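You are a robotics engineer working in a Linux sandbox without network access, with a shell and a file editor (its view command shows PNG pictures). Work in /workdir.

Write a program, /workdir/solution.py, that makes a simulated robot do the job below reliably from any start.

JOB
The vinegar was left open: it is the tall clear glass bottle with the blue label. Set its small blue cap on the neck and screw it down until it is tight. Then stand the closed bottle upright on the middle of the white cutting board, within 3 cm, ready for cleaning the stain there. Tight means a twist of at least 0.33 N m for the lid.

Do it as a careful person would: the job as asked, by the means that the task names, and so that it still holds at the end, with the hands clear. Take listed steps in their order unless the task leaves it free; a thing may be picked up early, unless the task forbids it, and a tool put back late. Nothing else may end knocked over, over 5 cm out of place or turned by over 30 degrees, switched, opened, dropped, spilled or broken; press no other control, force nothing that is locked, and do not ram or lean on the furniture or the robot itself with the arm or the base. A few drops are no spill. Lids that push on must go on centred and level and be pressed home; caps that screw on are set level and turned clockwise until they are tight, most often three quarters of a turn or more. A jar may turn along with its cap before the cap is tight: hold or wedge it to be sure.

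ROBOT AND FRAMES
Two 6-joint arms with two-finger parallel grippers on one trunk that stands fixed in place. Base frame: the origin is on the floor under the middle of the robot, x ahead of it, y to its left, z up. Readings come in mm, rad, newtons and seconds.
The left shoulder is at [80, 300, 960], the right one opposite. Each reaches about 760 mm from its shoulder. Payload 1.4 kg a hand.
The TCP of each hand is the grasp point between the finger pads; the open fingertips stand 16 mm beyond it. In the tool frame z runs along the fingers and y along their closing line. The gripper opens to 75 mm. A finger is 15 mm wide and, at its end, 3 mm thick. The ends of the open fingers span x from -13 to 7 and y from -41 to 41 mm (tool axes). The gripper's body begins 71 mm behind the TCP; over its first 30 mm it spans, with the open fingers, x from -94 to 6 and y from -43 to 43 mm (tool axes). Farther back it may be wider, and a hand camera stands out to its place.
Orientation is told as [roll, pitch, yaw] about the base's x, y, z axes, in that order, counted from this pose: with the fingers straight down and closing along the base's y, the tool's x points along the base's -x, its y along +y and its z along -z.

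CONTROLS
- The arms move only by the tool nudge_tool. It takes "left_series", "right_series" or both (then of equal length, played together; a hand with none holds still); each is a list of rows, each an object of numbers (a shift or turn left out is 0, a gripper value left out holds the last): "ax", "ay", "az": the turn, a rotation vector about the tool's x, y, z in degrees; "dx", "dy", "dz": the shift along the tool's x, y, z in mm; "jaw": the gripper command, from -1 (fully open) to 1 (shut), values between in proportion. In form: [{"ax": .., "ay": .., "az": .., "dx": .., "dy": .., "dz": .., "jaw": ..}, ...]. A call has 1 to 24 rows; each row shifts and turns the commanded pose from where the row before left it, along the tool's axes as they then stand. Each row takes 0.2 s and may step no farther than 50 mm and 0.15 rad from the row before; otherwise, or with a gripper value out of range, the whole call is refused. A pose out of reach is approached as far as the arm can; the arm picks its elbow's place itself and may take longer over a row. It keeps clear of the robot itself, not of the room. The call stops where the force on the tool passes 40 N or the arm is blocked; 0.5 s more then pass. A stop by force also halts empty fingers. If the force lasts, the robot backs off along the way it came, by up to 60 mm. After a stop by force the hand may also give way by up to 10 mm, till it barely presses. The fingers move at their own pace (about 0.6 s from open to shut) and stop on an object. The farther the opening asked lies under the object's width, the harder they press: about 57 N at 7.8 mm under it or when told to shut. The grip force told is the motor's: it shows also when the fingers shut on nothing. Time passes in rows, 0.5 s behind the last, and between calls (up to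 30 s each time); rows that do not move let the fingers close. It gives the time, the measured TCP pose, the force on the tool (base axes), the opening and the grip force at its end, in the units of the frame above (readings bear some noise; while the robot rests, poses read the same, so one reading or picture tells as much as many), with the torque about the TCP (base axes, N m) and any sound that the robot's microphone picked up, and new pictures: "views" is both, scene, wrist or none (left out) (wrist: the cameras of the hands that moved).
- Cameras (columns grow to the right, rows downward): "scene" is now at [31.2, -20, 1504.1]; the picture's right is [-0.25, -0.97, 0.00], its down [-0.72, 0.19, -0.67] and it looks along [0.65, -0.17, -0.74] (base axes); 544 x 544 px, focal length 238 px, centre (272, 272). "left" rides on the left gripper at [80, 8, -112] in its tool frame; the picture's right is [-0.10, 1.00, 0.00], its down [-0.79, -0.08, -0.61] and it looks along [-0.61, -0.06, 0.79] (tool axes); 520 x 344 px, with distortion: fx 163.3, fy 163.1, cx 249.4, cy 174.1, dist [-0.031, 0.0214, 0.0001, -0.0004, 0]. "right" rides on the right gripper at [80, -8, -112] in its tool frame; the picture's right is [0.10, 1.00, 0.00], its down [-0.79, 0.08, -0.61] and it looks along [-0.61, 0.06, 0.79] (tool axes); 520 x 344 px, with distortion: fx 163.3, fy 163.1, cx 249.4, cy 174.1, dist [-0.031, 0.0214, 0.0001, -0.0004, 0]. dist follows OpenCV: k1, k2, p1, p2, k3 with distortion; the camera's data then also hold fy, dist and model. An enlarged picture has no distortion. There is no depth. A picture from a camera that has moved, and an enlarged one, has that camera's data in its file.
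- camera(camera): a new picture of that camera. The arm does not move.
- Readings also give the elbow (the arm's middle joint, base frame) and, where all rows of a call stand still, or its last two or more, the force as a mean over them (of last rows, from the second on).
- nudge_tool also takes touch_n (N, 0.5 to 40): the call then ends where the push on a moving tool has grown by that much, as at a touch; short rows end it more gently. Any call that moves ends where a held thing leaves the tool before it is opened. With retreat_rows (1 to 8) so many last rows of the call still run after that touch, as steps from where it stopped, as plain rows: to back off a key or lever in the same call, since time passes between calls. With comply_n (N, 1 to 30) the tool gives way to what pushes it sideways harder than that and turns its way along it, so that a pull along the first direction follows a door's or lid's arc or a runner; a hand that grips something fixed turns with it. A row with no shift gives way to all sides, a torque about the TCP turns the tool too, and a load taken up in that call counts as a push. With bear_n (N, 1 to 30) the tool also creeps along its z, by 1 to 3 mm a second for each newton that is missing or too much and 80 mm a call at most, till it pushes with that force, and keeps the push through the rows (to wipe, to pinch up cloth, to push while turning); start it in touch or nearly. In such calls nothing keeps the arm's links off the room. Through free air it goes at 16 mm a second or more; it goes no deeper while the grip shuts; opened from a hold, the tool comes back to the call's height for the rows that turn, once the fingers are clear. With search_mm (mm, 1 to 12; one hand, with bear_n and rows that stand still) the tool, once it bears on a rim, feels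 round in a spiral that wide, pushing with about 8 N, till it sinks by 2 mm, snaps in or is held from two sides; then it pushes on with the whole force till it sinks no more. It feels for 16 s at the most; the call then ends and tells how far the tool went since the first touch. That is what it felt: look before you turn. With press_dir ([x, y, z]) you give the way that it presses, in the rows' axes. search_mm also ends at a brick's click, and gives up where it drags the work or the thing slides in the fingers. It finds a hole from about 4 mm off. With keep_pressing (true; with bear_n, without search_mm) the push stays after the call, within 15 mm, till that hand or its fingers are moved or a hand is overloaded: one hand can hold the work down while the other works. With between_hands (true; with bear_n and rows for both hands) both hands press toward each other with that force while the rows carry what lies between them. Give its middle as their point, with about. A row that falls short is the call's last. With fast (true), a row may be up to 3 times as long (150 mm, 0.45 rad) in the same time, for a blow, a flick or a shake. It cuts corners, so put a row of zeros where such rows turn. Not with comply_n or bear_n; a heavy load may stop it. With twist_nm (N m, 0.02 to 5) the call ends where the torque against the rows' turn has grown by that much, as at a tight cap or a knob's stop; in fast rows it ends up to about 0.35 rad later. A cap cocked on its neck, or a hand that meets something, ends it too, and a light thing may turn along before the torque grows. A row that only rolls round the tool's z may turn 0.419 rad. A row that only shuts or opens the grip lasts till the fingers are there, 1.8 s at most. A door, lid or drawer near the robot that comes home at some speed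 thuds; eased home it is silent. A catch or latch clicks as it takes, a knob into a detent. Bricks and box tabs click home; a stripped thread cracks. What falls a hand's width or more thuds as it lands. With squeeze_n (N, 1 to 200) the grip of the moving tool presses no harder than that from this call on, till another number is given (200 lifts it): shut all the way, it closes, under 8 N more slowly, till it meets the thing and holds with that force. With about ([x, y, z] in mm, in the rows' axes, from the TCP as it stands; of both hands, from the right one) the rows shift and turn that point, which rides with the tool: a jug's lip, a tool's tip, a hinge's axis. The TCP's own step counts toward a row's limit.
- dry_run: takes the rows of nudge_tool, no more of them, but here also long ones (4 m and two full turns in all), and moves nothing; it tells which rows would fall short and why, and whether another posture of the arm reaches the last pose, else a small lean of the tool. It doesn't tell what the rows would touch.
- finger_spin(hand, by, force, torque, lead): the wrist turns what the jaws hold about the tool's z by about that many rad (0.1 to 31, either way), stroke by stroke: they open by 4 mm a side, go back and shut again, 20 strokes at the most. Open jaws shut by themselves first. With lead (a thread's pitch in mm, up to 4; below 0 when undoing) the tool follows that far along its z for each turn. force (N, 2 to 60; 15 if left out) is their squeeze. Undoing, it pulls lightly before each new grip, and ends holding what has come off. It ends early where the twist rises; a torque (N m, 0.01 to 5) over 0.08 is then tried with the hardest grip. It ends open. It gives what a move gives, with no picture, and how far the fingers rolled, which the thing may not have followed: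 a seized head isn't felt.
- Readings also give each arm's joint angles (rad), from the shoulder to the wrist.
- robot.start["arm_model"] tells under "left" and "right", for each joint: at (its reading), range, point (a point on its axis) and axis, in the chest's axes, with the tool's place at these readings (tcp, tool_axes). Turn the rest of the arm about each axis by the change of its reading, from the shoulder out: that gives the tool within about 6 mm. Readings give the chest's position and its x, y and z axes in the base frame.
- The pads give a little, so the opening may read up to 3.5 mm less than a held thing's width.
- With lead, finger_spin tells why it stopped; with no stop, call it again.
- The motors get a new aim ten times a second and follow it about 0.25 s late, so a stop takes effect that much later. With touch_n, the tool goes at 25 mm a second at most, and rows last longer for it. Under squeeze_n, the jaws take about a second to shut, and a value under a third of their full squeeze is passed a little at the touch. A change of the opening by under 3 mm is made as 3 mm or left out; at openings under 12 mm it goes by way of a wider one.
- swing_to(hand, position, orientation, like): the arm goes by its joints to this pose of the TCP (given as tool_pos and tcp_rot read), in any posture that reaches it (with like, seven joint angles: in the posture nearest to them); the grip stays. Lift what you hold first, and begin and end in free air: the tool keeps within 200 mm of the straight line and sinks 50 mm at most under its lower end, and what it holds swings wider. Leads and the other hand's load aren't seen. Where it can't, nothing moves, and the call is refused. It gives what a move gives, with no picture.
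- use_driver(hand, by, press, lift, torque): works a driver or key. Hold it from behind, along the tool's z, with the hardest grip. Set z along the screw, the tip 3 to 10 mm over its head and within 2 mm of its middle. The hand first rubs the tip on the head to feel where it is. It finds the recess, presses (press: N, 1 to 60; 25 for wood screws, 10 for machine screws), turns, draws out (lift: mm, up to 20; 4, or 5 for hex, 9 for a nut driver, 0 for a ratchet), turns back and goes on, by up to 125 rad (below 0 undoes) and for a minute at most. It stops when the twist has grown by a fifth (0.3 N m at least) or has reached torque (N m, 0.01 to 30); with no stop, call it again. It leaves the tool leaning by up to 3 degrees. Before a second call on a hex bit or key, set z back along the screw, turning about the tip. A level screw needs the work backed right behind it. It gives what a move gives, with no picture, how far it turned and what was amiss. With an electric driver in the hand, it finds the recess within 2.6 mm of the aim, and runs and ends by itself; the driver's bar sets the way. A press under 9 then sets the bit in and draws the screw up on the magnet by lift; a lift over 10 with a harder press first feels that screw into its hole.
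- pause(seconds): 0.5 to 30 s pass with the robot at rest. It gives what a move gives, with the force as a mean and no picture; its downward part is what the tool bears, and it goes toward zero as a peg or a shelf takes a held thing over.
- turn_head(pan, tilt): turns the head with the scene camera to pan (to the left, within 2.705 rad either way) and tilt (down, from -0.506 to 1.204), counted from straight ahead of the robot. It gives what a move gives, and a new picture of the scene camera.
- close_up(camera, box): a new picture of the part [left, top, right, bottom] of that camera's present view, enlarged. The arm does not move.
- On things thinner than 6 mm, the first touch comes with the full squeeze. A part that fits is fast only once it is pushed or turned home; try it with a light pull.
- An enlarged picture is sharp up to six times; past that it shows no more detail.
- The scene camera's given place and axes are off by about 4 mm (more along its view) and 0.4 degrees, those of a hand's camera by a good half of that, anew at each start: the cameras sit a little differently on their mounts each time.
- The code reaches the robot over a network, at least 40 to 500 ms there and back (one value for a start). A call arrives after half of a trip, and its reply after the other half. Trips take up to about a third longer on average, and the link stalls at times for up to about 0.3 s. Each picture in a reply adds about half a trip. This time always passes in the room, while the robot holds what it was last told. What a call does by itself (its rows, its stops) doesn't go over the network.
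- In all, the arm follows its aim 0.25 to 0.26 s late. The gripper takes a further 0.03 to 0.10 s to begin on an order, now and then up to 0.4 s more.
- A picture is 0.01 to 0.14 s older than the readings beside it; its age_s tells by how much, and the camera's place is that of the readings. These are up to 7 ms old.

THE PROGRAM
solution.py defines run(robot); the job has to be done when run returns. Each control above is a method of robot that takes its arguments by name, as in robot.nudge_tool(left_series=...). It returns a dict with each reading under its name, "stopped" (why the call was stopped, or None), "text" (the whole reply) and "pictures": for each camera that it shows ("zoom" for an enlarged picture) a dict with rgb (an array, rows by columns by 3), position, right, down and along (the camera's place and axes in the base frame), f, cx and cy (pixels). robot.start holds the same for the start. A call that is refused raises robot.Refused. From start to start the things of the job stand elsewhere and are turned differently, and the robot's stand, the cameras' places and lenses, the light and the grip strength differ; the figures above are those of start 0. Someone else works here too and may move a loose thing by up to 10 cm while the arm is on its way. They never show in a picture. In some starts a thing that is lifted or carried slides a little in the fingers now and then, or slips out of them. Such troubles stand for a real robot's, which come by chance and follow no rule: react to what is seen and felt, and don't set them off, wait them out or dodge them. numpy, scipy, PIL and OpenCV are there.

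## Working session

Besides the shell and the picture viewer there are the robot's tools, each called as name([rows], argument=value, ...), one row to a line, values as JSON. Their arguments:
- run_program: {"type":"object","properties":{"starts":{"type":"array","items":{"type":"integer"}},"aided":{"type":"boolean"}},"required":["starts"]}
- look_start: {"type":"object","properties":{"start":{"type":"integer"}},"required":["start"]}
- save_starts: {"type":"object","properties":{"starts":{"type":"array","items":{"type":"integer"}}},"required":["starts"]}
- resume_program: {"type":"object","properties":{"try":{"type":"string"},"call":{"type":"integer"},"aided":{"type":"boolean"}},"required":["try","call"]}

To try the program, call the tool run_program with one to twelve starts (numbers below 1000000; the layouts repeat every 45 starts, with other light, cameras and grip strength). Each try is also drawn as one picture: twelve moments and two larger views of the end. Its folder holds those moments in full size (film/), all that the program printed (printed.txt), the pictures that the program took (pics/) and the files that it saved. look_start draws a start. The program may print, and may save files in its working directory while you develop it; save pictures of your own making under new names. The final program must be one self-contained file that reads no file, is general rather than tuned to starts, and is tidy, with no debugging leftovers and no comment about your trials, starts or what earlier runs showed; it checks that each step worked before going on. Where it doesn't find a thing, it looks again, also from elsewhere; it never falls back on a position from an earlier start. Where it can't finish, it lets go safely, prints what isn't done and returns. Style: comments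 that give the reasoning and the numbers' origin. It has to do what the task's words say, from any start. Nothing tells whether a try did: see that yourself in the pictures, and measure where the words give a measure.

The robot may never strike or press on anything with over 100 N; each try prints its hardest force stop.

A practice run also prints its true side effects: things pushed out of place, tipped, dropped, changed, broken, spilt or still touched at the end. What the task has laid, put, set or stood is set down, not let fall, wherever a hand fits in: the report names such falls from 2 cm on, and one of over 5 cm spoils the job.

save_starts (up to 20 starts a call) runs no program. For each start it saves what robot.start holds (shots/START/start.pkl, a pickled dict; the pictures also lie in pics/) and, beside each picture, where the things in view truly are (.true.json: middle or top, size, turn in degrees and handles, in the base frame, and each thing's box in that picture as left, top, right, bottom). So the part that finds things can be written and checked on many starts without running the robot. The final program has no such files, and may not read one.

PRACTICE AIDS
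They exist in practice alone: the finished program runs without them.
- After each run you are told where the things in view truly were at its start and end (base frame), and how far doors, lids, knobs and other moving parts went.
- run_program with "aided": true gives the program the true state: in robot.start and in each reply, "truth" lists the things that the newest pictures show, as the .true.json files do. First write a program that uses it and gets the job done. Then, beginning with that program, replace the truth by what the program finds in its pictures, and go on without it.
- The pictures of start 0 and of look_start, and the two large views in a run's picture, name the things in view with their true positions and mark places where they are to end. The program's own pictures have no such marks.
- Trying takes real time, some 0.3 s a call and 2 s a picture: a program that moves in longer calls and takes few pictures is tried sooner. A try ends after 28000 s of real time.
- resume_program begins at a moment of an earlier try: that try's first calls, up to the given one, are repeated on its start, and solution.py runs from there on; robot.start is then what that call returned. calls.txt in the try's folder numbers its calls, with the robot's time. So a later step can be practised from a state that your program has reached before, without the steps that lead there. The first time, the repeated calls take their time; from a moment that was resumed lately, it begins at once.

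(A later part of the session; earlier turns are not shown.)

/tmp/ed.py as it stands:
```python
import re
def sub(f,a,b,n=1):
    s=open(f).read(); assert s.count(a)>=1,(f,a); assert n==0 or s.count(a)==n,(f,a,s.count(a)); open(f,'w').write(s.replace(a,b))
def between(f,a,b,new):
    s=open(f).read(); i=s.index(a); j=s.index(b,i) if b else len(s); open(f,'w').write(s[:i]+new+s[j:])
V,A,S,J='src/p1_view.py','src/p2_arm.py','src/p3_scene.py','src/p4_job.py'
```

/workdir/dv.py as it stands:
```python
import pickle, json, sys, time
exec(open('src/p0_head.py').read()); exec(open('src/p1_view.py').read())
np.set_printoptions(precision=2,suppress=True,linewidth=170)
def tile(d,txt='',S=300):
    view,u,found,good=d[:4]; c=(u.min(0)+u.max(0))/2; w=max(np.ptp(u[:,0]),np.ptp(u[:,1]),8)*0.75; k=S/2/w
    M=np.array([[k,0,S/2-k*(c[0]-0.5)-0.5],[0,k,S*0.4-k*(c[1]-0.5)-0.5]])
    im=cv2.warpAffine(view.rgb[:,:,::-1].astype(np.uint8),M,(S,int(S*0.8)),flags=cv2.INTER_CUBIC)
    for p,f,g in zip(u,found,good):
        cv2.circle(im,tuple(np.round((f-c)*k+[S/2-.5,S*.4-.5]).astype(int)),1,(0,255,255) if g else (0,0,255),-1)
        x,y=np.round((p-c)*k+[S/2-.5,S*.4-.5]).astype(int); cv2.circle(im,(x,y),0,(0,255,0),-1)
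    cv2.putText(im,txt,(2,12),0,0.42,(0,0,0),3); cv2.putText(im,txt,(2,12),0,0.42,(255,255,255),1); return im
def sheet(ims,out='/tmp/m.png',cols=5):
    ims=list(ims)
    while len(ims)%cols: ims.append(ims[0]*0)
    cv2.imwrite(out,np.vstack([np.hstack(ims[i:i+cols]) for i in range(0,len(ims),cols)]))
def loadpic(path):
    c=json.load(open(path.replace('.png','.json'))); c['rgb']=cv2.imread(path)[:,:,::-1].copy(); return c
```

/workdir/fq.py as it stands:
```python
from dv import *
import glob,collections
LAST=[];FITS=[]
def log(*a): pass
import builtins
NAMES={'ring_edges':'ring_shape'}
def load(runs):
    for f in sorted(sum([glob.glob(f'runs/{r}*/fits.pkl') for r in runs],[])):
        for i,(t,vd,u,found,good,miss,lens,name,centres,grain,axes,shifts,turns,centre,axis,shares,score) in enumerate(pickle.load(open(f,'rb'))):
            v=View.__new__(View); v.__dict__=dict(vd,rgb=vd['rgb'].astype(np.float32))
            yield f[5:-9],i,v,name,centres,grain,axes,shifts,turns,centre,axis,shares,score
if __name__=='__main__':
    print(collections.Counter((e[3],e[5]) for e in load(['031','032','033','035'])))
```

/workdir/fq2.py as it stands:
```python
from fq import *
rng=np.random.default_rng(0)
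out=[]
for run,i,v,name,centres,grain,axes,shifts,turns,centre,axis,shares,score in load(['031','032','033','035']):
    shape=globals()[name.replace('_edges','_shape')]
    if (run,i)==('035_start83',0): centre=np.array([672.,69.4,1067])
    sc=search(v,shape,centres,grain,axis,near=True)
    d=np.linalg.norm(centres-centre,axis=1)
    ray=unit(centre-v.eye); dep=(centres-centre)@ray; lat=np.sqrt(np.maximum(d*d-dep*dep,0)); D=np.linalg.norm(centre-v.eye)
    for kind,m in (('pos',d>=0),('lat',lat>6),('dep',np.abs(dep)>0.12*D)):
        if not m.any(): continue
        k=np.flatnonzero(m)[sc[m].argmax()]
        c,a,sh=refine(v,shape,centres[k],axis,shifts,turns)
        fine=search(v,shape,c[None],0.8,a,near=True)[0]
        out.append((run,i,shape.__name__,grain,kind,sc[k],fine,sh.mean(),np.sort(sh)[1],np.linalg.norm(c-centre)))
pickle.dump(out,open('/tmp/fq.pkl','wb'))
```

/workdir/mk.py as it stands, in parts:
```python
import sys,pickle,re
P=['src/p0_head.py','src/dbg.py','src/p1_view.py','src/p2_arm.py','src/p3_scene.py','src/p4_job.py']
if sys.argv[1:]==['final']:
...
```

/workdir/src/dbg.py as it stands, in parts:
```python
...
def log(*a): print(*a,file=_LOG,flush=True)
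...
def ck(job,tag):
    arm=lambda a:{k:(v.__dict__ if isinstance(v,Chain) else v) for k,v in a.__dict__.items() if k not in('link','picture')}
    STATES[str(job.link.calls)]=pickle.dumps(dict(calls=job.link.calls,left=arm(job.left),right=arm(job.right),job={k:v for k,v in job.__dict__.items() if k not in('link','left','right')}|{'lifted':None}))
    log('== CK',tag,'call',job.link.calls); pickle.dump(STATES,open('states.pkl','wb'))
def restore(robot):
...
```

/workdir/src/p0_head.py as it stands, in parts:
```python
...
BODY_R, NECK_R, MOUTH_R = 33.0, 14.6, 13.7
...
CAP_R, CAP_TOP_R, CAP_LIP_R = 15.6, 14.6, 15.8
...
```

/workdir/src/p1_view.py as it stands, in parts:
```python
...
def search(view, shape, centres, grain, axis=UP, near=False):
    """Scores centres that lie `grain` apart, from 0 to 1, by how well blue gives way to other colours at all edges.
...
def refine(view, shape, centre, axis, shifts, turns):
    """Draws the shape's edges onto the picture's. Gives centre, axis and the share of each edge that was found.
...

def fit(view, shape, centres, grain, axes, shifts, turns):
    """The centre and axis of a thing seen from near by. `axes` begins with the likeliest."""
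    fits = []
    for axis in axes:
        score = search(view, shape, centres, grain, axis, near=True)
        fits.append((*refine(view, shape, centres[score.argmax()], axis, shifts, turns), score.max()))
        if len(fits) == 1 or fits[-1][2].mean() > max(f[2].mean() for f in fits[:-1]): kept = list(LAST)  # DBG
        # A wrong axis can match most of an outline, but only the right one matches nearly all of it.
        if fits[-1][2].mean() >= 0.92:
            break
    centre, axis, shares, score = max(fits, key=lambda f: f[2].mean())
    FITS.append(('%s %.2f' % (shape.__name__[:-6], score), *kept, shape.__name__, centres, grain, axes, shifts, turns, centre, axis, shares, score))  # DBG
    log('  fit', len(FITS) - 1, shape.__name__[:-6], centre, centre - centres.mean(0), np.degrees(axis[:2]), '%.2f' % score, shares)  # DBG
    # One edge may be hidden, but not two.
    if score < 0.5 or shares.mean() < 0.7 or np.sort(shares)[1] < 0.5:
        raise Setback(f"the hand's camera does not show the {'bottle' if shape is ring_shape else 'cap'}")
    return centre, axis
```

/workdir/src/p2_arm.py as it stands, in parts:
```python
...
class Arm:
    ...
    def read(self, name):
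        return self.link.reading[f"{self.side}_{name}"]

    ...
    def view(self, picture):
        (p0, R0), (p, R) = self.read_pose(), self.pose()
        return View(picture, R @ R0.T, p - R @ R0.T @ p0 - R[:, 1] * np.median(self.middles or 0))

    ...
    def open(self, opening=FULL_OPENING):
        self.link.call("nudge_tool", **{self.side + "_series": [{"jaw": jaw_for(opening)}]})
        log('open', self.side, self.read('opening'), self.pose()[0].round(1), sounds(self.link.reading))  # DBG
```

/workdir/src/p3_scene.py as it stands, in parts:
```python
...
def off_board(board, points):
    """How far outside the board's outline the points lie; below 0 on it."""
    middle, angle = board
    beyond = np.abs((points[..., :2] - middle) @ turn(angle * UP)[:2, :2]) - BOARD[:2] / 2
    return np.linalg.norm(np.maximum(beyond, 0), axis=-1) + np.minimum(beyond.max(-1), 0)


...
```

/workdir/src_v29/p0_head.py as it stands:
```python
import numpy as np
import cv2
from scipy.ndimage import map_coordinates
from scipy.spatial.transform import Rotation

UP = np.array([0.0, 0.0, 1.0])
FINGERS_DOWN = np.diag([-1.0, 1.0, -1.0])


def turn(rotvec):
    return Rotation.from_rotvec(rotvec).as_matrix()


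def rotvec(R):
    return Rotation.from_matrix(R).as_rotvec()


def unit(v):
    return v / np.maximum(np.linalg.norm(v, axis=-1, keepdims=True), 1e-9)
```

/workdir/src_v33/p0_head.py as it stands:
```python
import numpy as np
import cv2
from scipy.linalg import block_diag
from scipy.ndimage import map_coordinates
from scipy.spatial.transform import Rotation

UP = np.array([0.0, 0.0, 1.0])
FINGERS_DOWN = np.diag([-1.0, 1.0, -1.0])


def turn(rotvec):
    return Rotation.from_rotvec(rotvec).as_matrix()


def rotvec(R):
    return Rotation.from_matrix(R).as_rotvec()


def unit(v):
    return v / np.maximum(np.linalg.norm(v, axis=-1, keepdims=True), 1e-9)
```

```bash
cd /workdir && sed -i '1a LAST=[];FITS=[]\ndef log(*a): pass' dv.py && cat > fq3.py <<'E'
import pickle,numpy as np,collections
np.set_printoptions(precision=2,suppress=True,linewidth=170)
o=pickle.load(open('/tmp/fq.pkl','rb'))
g=collections.defaultdict(list)
for r in o: g[(r[2],r[3]>1,'good' if r[9]<3 else 'BAD')].append(r[5:9])
for k in sorted(g):
    a=np.array(g[k]); q=[0,2,10,50] if k[2]=='good' else [50,90,98,100]
    print(k,len(a),'coarse',np.percentile(a[:,0],q),'fine',np.percentile(a[:,1],q),'share',np.percentile(a[:,2],q))
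print([r for r in o if r[4]=='pos' and r[9]>1.5])
E
time python3 fq2.py && python3 fq3.py
```

```text
('cap_shape', False, 'BAD') 92 coarse [0.45 0.49 0.5  0.5 ] fine [0.48 0.5  0.54 0.56] share [0.57 0.65 0.74 0.8 ]
('cap_shape', False, 'good') 92 coarse [0.66 0.67 0.71 0.75] fine [0.7  0.71 0.74 0.77] share [0.88 0.96 0.97 1.  ]
('cap_shape', True, 'BAD') 83 coarse [0.44 0.49 0.58 0.65] fine [0.35 0.45 0.53 0.67] share [0.59 0.74 0.84 1.  ]
('cap_shape', True, 'good') 61 coarse [0.45 0.45 0.54 0.75] fine [0.61 0.63 0.64 0.67] share [1. 1. 1. 1.]
('held_cap_shape', False, 'BAD') 46 coarse [0.36 0.39 0.4  0.43] fine [0.36 0.4  0.42 0.47] share [0.52 0.6  0.64 0.64]
('held_cap_shape', False, 'good') 46 coarse [0.51 0.6  0.65 0.71] fine [0.71 0.71 0.71 0.74] share [0.84 0.86 0.98 1.  ]
('ring_shape', False, 'BAD') 171 coarse [0.36 0.51 0.54 0.55] fine [0.38 0.53 0.55 0.56] share [0.59 0.8  0.84 0.88]
('ring_shape', False, 'good') 225 coarse [0.35 0.47 0.65 0.73] fine [0.42 0.61 0.67 0.75] share [0.7  0.89 0.95 0.98]
('ring_shape', True, 'BAD') 230 coarse [0.46 0.56 0.62 0.66] fine [0.43 0.51 0.55 0.71] share [0.69 0.82 0.9  0.96]
('ring_shape', True, 'good') 163 coarse [0.39 0.48 0.58 0.67] fine [0.49 0.53 0.6  0.66] share [0.9  0.92 0.93 0.98]
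('screwed_cap_shape', False, 'BAD') 226 coarse [0.44 0.48 0.49 0.5 ] fine [0.43 0.45 0.48 0.49] share [0.47 0.68 0.77 0.81]
('screwed_cap_shape', False, 'good') 226 coarse [0.72 0.73 0.75 0.78] fine [0.74 0.75 0.77 0.8 ] share [0.93 0.97 0.98 1.  ]
('screwed_cap_shape', True, 'BAD') 75 coarse [0.59 0.71 0.74 0.77] fine [0.47 0.71 0.79 0.79] share [0.8  0.94 1.   1.  ]
('screwed_cap_shape', True, 'good') 78 coarse [0.6  0.62 0.68 0.84] fine [0.76 0.77 0.77 0.78] share [1. 1. 1. 1.]
('seated_cap_shape', False, 'BAD') 46 coarse [0.54 0.56 0.56 0.58] fine [0.54 0.56 0.57 0.58] share [0.75 0.8  0.82 0.84]
('seated_cap_shape', False, 'good') 46 coarse [0.52 0.52 0.68 0.75] fine [0.66 0.68 0.7  0.75] share [0.88 0.9  0.96 1.  ]
[('035_start83', 0, 'ring_shape', 2.0, 'pos', np.float64(0.4901359271950422), np.float64(0.3855659009223879), np.float64(0.8071428571428572), np.float64(0.7857142857142857), np.float64(47.33862761772154))]
real	1m27.631s
user	1m17.732s
sys	0m8.787s
```

```bash
cd /workdir && cat src/p3_scene.py
```

```text
# ---------------------------------------------------------------------------------------------------------------------
# Finding the things from afar. `low` and `high` are the corners of the stretch of counter that is searched in a view;
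# `views` is a list of such views, each with its corners.

def brightness(view, points):
    return np.sqrt(sample(blur(view.rgb.mean(2), 0.7), view.project(points)) / 255)


def find_edge(view):
    """The x of the counter's front, where the pale cupboards give way to the dark slab. The robot stands square to
    it, between a hand's length and an arm's length away."""
    grid = level_grid((380, -450), (680, 350), COUNTER - SLAB, 2.0)
    light = brightness(view, grid)
    return float(grid[3 + np.median(light[:-6] - light[6:], axis=1).argmax(), 0, 0])


def find_board(view, low, high):
    """The middle and turn of a bright rectangle of the board's size, or None."""
    step = 3.0
    middle, reach = (np.array(low) + high) / 2, np.linalg.norm(np.subtract(high, low)) / 2
    # The board's sides show as well as its top, and make it look a little larger.
    half = np.round((BOARD[:2] + [8, 3]) / 2 / step).astype(int)
    square = level_grid((-reach, -reach), (reach, reach), COUNTER + BOARD[2] / 2, step)
    # The step from the dark counter to white is about 0.4 on this scale; half of it on all four sides will do.
    best, board = 0.2, None
    for angle in np.radians(np.arange(-90, 90, 2.0)):
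        grid = square @ turn(angle * UP).T + np.r_[middle, 0]
        light = brightness(view, grid).astype(np.float32)
        score = 1.0
        for axis, side in enumerate([(2 * half[1] - 8, 1), (1, 2 * half[0] - 8)]):  # less the round corners
            along = cv2.blur(light, side)
            rise = sum(np.roll(along, -k, axis) - np.roll(along, k, axis) for k in (1, 2)) / 2
            score = score * np.maximum(np.roll(rise, half[axis], axis), 0)
            score = score * np.maximum(-np.roll(rise, -half[axis], axis), 0)
        i = np.unravel_index(score.argmax(), score.shape)
        if score[i] ** 0.25 > best:
            best, board = score[i] ** 0.25, (grid[i][:2], angle)
    log('  board score %.2f' % best)  # DBG
    return board


def off_board(board, points):
    """How far outside the board's outline the points lie; below 0 on it."""
    middle, angle = board
    beyond = np.abs((points[..., :2] - middle) @ turn(angle * UP)[:2, :2]) - BOARD[:2] / 2
    return np.linalg.norm(np.maximum(beyond, 0), axis=-1) + np.minimum(beyond.max(-1), 0)


def best_place(views, board, shape, height, weigh):
    """The best score and centre for a blue shape so high over counter or board. `weigh` adds further evidence."""
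    best = 0, None
    for view, low, high in views:
        centres = level_grid(low, high, COUNTER + height, 1.5).reshape(-1, 3)
        centres[off_board(board, centres) < 0, 2] += BOARD[2]
        # Only places whose near side is blue are worth scoring.
        near_side = centres + 13 * unit((view.eye - centres) * [1, 1, 0])
        centres = centres[sample(blueness(blur(view.rgb)), view.project(near_side)) > 0.3]
        if len(centres):
            score = search(view, shape, centres, 1.5) * weigh(view, centres)
            if score.max() > best[0]:
                best = score.max(), centres[score.argmax()]
            FOUND.append((shape.__name__, centres, score))  # DBG
    log('  %s score %.2f' % (shape.__name__, best[0]))  # DBG
    return best


def solid_blue(view, centres):
    """The share of blue inside a cap's outline at each centre; print on a label does not fill it."""
    patch = view.px_per_mm(centres.mean(0)) * level_grid((-9, -9), (10, 10), 0, 3)[..., :2].reshape(-1, 2)
    return (sample(blueness(blur(view.rgb)), view.project(centres)[:, None] + patch) > 0.4).mean(1)


def bottle_below(view, rings):
    """From 0 to 1, how clearly the flanks and the foot of an upright bottle show under each ring. Glass may be
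    lighter or darker than what lies behind it, and edges that cross its outline count against it."""
    slope = slopes(np.sqrt(view.rgb.mean(2) / 255), 1.5 * view.px_per_mm(rings.mean(0)), 0.006)
    steps = np.linspace(0, 2, 21)
    radii = np.interp(steps, [0, 1, 2], [BODY_R, BODY_R, 16])
    heights = np.interp(steps, [0, 1, 2], [21, TAPER_Z[0], TAPER_Z[1] - 5]) - RING_Z
    edges = [[(r, side * np.pi / 2, h) for r, h in zip(radii, heights)] for side in (1, -1)]
    edges.append(arc(BODY_R - 1, 3 - RING_Z, -60, 60, 8))
    shows = [(rise_across(slope, u, n) ** 2 - rise_across(slope, u, n[..., ::-1] * [1, -1]) ** 2).mean(1)
             for u, n in trace(view, edges, rings)]
    return np.maximum(np.mean(shows, 0), 0)


def find_bottle(views, board, may_be_capped):
    """The middle of the ring and whether the cap is on, or None."""
    score, ring = best_place(views, board, ring_shape, RING_Z, bottle_below)
    capped = False
    if may_be_capped:
        cap_score, cap = best_place(views, board, closed_top_shape, RING_Z + HOME,
                                    lambda view, caps: solid_blue(view, caps) * bottle_below(view, caps - HOME * UP))
        # A closed bottle shows most of its ring too, but an open one has nothing solid blue over it.
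        if cap_score > 0.7 * score:
            score, ring, capped = cap_score, cap - HOME * UP, True
    # A clear sight scores 0.5, and half of that where the top merges with a blue thing behind it. Other blue things
    # have no bottle's outline under them and stay near 0.1.
    return (ring, capped) if score > 0.18 else None


def find_cap(views, board, ring):
    """The middle of the loose cap, or None."""
    def weigh(view, caps):
        # What shows where the bottle's body is, is its blue label.
        sights = np.linspace(caps, view.raised(caps, TAPER_Z[0]), 30)
        return solid_blue(view, caps) * (np.linalg.norm((sights - ring)[..., :2], axis=-1).min(0) > BODY_R + 7)

    score, cap = best_place(views, board, cap_shape, CAP_HALF, weigh)
    # A clear sight scores 0.7. Part of a larger blue thing, such as the mug, matches two of the four edges at best.
    return cap if score > 0.55 else None
```

```bash
cd /workdir && python3 - <<'E'
import glob,re,pickle,numpy as np,io
seen={}
for f in sorted(glob.glob('runs/03[0-5]_*/log.txt')):
    st=int(re.search(r'start(\d+)',f).group(1)); lay=st%45
    L=open(f).read().split('\n')
    ring=None
    for l in L:
        if l.startswith('SURVEY'):
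            n=[float(x) for x in re.findall(r'-?\d+\.?\d*',l)]
            s=l
        m=re.match(r'== CK fetch \[(.*)\] call (\d+)',l)
        if m and lay not in seen:
            try: S=pickle.loads(pickle.load(open(f.replace('log.txt','states.pkl'),'rb'))[m.group(2)])['job']
            except Exception as e: continue
            spot=np.array([float(x) for x in m.group(1).split()])
            seen[lay]=(S['board'],S['ring'],spot,S['cap'])
exec(open('src/p0_head.py').read()); exec(open('src/p1_view.py').read()); exec(open('src/p3_scene.py').read())
print(len(seen),'layouts with a fetch')
for lay,(b,r,s,c) in sorted(seen.items()):
    path=np.linspace(r,s,20)
    print(lay,'len %.0f'%np.linalg.norm(s-r),'off board %.0f..%.0f min %.0f'%(off_board(b,r),off_board(b,s),off_board(b,path).min()),'cap gap %.0f'%(np.linalg.norm(path[:,:2]-c[:2],axis=1).min()-BODY_R-CAP_R) if c is not None else '')
E
```

```text
29 layouts with a fetch
3 len 109 off board 101..120 min 100 cap gap 108
7 len 97 off board 58..117 min 58 cap gap 45
8 len 121 off board 247..172 min 172 cap gap 114
9 len 110 off board 137..142 min 137 cap gap 48
10 len 106 off board 192..109 min 109 cap gap 33
12 len 146 off board 150..114 min 114 cap gap 49
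14 len 143 off board 132..86 min 86 cap gap 54
15 len 40 off board 96..81 min 81 cap gap 38
16 len 141 off board 114..62 min 62 cap gap 34
17 len 46 off board 171..169 min 169 cap gap 37
18 len 159 off board 164..84 min 84 cap gap 23
20 len 55 off board 141..154 min 141 cap gap 57
21 len 114 off board 247..193 min 193 cap gap 34
22 len 79 off board 73..109 min 73 cap gap 137
26 len 92 off board 74..89 min 74 cap gap 76
27 len 153 off board 151..233 min 151 cap gap 141
29 len 96 off board 100..53 min 53 cap gap 81
30 len 79 off board 159..138 min 138 cap gap 34
31 len 134 off board 92..52 min 52 cap gap 95
32 len 96 off board 246..238 min 238 cap gap 49
33 len 78 off board 120..130 min 120 cap gap 58
35 len 108 off board 109..168 min 109 cap gap 50
37 len 80 off board 149..154 min 149 cap gap 54
38 len 77 off board 117..104 min 104 cap gap 113
39 len 59 off board 189..155 min 155 cap gap 49
40 len 46 off board 176..163 min 163 cap gap 96
41 len 108 off board 95..105 min 95 cap gap 52
42 len 49 off board 103..111 min 103 cap gap 60
44 len 115 off board 86..56 min 56 cap gap 31
```

```bash
cd /workdir && cp -r src src_v35 && python3 - <<'E'
exec(open('/tmp/ed.py').read())
between(V,'def fit(view, shape','    centre, axis, shares, score = max(','''def guesses(view, shape, centres, grain, axes):
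    """Centres, axes and their scores, the likeliest first. Half an outline at a wrong depth can score as well as a
    faint whole one, so each third of the depths gives its best."""
    thirds = np.array_split(np.linalg.norm(centres - view.eye, axis=1).argsort(), 3)
    for axis in axes:
        score = search(view, shape, centres, grain, axis, near=True)
        for best in sorted((third[score[third].argmax()] for third in thirds), key=lambda i: -score[i]):
            yield centres[best], axis, score[best]


def fit(view, shape, centres, grain, axes, shifts, turns):
    """The centre and axis of a thing seen from near by. `axes` begins with the likeliest."""
    fits = []
    for centre, axis, score in guesses(view, shape, centres, grain, axes):
        fits.append((*refine(view, shape, centre, axis, shifts, turns), score))
        if len(fits) == 1 or fits[-1][2].mean() > max(f[2].mean() for f in fits[:-1]): kept = list(LAST)  # DBG
        # A wrong guess can match most of an outline, but only the right one matches nearly all of it.
        if fits[-1][2].mean() >= 0.92:
            break
''')
sub(V,'''    # One edge may be hidden, but not two.
    if score < 0.5 or shares.mean() < 0.7 or np.sort(shares)[1] < 0.5:
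''','''    # One edge may be hidden, but not two. A whole outline may be faint, as the ring's is in a warm light.
    if score < (0.35 if shares.mean() >= 0.92 else 0.5) or shares.mean() < 0.7 or np.sort(shares)[1] < 0.5:
''')
E
cat > fq4.py <<'E'
from fq import *
n=0;T=0
for run,i,v,name,centres,grain,axes,shifts,turns,centre,axis,shares,score in load(sys.argv[1:] or ['031','032','033','035']):
    shape=globals()[name.replace('_edges','_shape')]
    t=time.time()
    try:
        c,a=fit(v,shape,centres,grain,axes,shifts,turns)
        d=np.linalg.norm(c-centre); da=np.degrees(np.linalg.norm(a-axis))
        if d>0.7 or da>1: print(run,i,name,grain,'d %.1f da %.1f'%(d,da),shares,FITS[-1][-2],'%.2f'%FITS[-1][-1])
    except Setback: print(run,i,name,'FAIL',FITS[-1][-2],FITS[-1][-1])
    FITS.clear(); n+=1; T=max(T,time.time()-t)
print(n,T)
E
python3 fq4.py
```

```text
Traceback (most recent call last):
  File "/workdir/fq4.py", line 9, in <module>
    if d>0.7 or da>1: print(run,i,name,grain,'d %.1f da %.1f'%(d,da),shares,FITS[-1][-2],'%.2f'%FITS[-1][-1])
                                                                            ~~~~^^^^
IndexError: list index out of range
```

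```bash
cd /workdir && sed -i '/^LAST=\[\];FITS=\[\]$/d; /^def log/d' fq.py && python3 fq4.py
```

```text
031_start16 7 held_cap_edges 0.8 d 2.4 da 13.7 [1. 1. 1. 1.] [0.86 1.   0.86 1.  ] 0.61
031_start17 7 held_cap_edges 0.8 d 0.5 da 2.2 [1. 1. 1. 1.] [1. 1. 1. 1.] 0.59
031_start18 7 held_cap_edges 0.8 d 2.2 da 13.5 [0.71 1.   0.71 1.  ] [1.   1.   0.93 1.  ] 0.67
031_start20 7 held_cap_edges 0.8 d 0.8 da 0.8 [1. 1. 1. 1.] [1. 1. 1. 1.] 0.64
031_start21 7 held_cap_edges 0.8 d 0.3 da 1.5 [1. 1. 1. 1.] [1. 1. 1. 1.] 0.68
031_start22 9 held_cap_edges 0.8 d 1.5 da 10.7 [0.79 1.   0.64 1.  ] [0.86 1.   1.   1.  ] 0.69
031_start22 11 seated_cap_edges 0.8 d 0.8 da 1.5 [1.   1.   1.   0.83] [1. 1. 1. 1.] 0.72
031_start22 13 held_cap_edges 0.8 d 1.4 da 1.9 [1. 1. 1. 1.] [1. 1. 1. 1.] 0.69
031_start26 7 held_cap_edges 0.8 d 2.1 da 13.7 [1. 1. 1. 1.] [0.86 1.   0.86 1.  ] 0.69
031_start29 7 held_cap_edges 0.8 d 0.4 da 2.1 [1. 1. 1. 1.] [1. 1. 1. 1.] 0.61
031_start29 9 seated_cap_edges 0.8 d 0.4 da 1.1 [1.   1.   1.   0.67] [1.   1.   1.   0.83] 0.65
031_start30 7 held_cap_edges 0.8 d 2.0 da 15.0 [1. 1. 1. 1.] [0.86 1.   0.86 1.  ] 0.65
031_start30 9 seated_cap_edges 0.8 d 0.4 da 1.1 [1. 1. 1. 1.] [1. 1. 1. 1.] 0.68
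032_start37 15 ring_edges 0.8 d 4.8 da 0.0 [1.   1.   0.64 1.  ] [1.   1.   0.86 1.  ] 0.67
032_start39 7 held_cap_edges 0.8 d 0.3 da 1.0 [1. 1. 1. 1.] [0.93 1.   1.   1.  ] 0.48
032_start42 16 ring_edges FAIL [0.86 0.8  0.93 1.  ] 0.41618678654380664
035_start83 0 ring_shape 2.0 d 49.4 da 0.0 [0.79 0.8  0.64 1.  ] [1. 1. 1. 1.] 0.47
035_start83 1 ring_shape FAIL [1.  1.  1.  0.6] 0.483116833604303
035_start89 0 ring_shape 2.0 d 2.9 da 0.0 [0.93 1.   1.   0.7 ] [1.  1.  1.  0.7] 0.45
860 0.33467650413513184
```

```bash
cd /workdir && cp src/p1_view.py /tmp/p1_new.py && cp src_v35/p1_view.py src/p1_view.py && python3 fq4.py; cp /tmp/p1_new.py src/p1_view.py; grep -h -A1 -E "fit [0-9]+ held_cap" runs/031_start{16,26,30,18,22}/log.txt | cut -c1-150;  grep -h -E "TRUE above" runs/031_start{16,26,30,18,22}/log.txt | cut -c1-120
```

```text
031_start17 7 held_cap_edges 0.8 d 1.7 da 4.6 [1. 1. 1. 1.] [0.93 1.   0.93 1.  ] 0.63
031_start18 7 held_cap_edges 0.8 d 2.2 da 13.6 [0.71 1.   0.71 1.  ] [0.93 1.   0.93 1.  ] 0.68
031_start20 7 held_cap_edges 0.8 d 1.8 da 3.7 [1. 1. 1. 1.] [1.   1.   0.86 1.  ] 0.72
031_start22 9 held_cap_edges 0.8 d 1.1 da 8.8 [0.79 1.   0.64 1.  ] [0.93 1.   1.   1.  ] 0.70
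031_start22 11 seated_cap_edges 0.8 d 0.8 da 1.5 [1.   1.   1.   0.83] [1. 1. 1. 1.] 0.72
031_start29 7 held_cap_edges 0.8 d 1.6 da 0.6 [1. 1. 1. 1.] [1. 1. 1. 1.] 0.66
031_start29 9 seated_cap_edges 0.8 d 0.4 da 1.1 [1.   1.   1.   0.67] [1.   1.   1.   0.83] 0.65
031_start30 7 held_cap_edges 0.8 d 2.0 da 15.0 [1. 1. 1. 1.] [0.86 1.   0.86 1.  ] 0.65
031_start30 9 seated_cap_edges 0.8 d 0.4 da 1.1 [1. 1. 1. 1.] [1. 1. 1. 1.] 0.68
035_start83 0 ring_shape FAIL [0.79 0.8  0.64 1.  ] 0.4901359271950422
035_start83 1 ring_shape FAIL [1.  1.  1.  0.6] 0.483116833604303
035_start83 2 ring_shape FAIL [1. 1. 1. 1.] 0.47800456302353506
860 0.1842653751373291
  fit 7 held_cap [ 576.27   26.47 1100.17] [ 0.51 -0.58 -0.16] [-8.05  0.86] 0.69 [1. 1. 1. 1.]
  held [ 2.44 -0.51  5.48] [-0.9   0.   -0.44]
--
  fit 7 held_cap [ 611.85   59.25 1103.05] [ 1.07 -0.61 -0.44] [-8.32  2.85] 0.74 [1. 1. 1. 1.]
  held [ 5.62 -0.25  6.07] [-0.9   0.   -0.43]
--
  fit 7 held_cap [ 584.41   60.15 1101.51] [ 0.6  -0.76  0.23] [-7.54  2.59] 0.71 [1. 1. 1. 1.]
  held [ 3.28 -0.53  5.76] [-0.9   0.   -0.43]
--
  fit 7 held_cap [ 571.23    8.9  1106.44] [-0.34 -0.38  0.94] [-21.85   3.18] 0.72 [0.71 1.   0.71 1.  ]
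  held [ 2.18 -0.43  5.55] [-0.77 -0.   -0.63]
--
  fit 11 held_cap [ 571.5    10.8  1100.87] [ 0.95 -0.15  0.53] [-8.03  0.94] 0.74 [1. 1. 1. 1.]
  held [ 3.   -0.39  7.36] [-0.9  -0.   -0.43]
--
  fit 9 held_cap [ 584.69   82.89 1098.46] [-2.46  0.04  0.36] [-17.73   2.36] 0.72 [0.79 1.   0.64 1.  ]
  held [ 2.6  -0.3   2.74] [-0.81  0.   -0.58]
--
  fit 13 held_cap [ 587.71   83.42 1100.19] [-1.16  0.28 -0.09] [-10.89   1.43] 0.74 [1. 1. 1. 1.]
  held [ 3.7  -0.38  3.41] [-0.89  0.   -0.45]
   TRUE above ('con', [576.0, 25.0, 966.0], 92.0, 0) ('lid', [570.0, 26.0, 1096.0], -88.0, 7) ('pla', [668.0, -190.0, 85
   TRUE above ('con', [612.0, 54.0, 966.0], -11.0, 0) ('lid', [608.0, 55.0, 1102.0], -108.0, 7) ('pla', [665.0, -174.0, 
   TRUE above ('con', [598.0, 75.0, 967.0], 169.0, 0) ('lid', [593.0, 76.0, 1097.0], -102.0, 8) ('pla', [620.0, -226.0, 
   TRUE above ('con', [577.0, 11.0, 966.0], -168.0, 0) ('lid', [572.0, 11.0, 1100.0], -98.0, 6) ('pla', [597.0, -217.0, 
   TRUE above ('con', [577.0, 11.0, 967.0], -168.0, 0) ('lid', [571.0, 11.0, 1099.0], -98.0, 8) ('pla', [597.0, -217.0, 
   TRUE above ('con', [588.0, 83.0, 967.0], 157.0, 0) ('lid', [585.0, 82.0, 1098.0], -91.0, 3) ('pla', [665.0, -176.0, 8
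   TRUE above ('con', [588.0, 83.0, 967.0], 157.0, 0) ('lid', [586.0, 82.0, 1101.0], -91.0, 6) ('pla', [665.0, -176.0, 8
```

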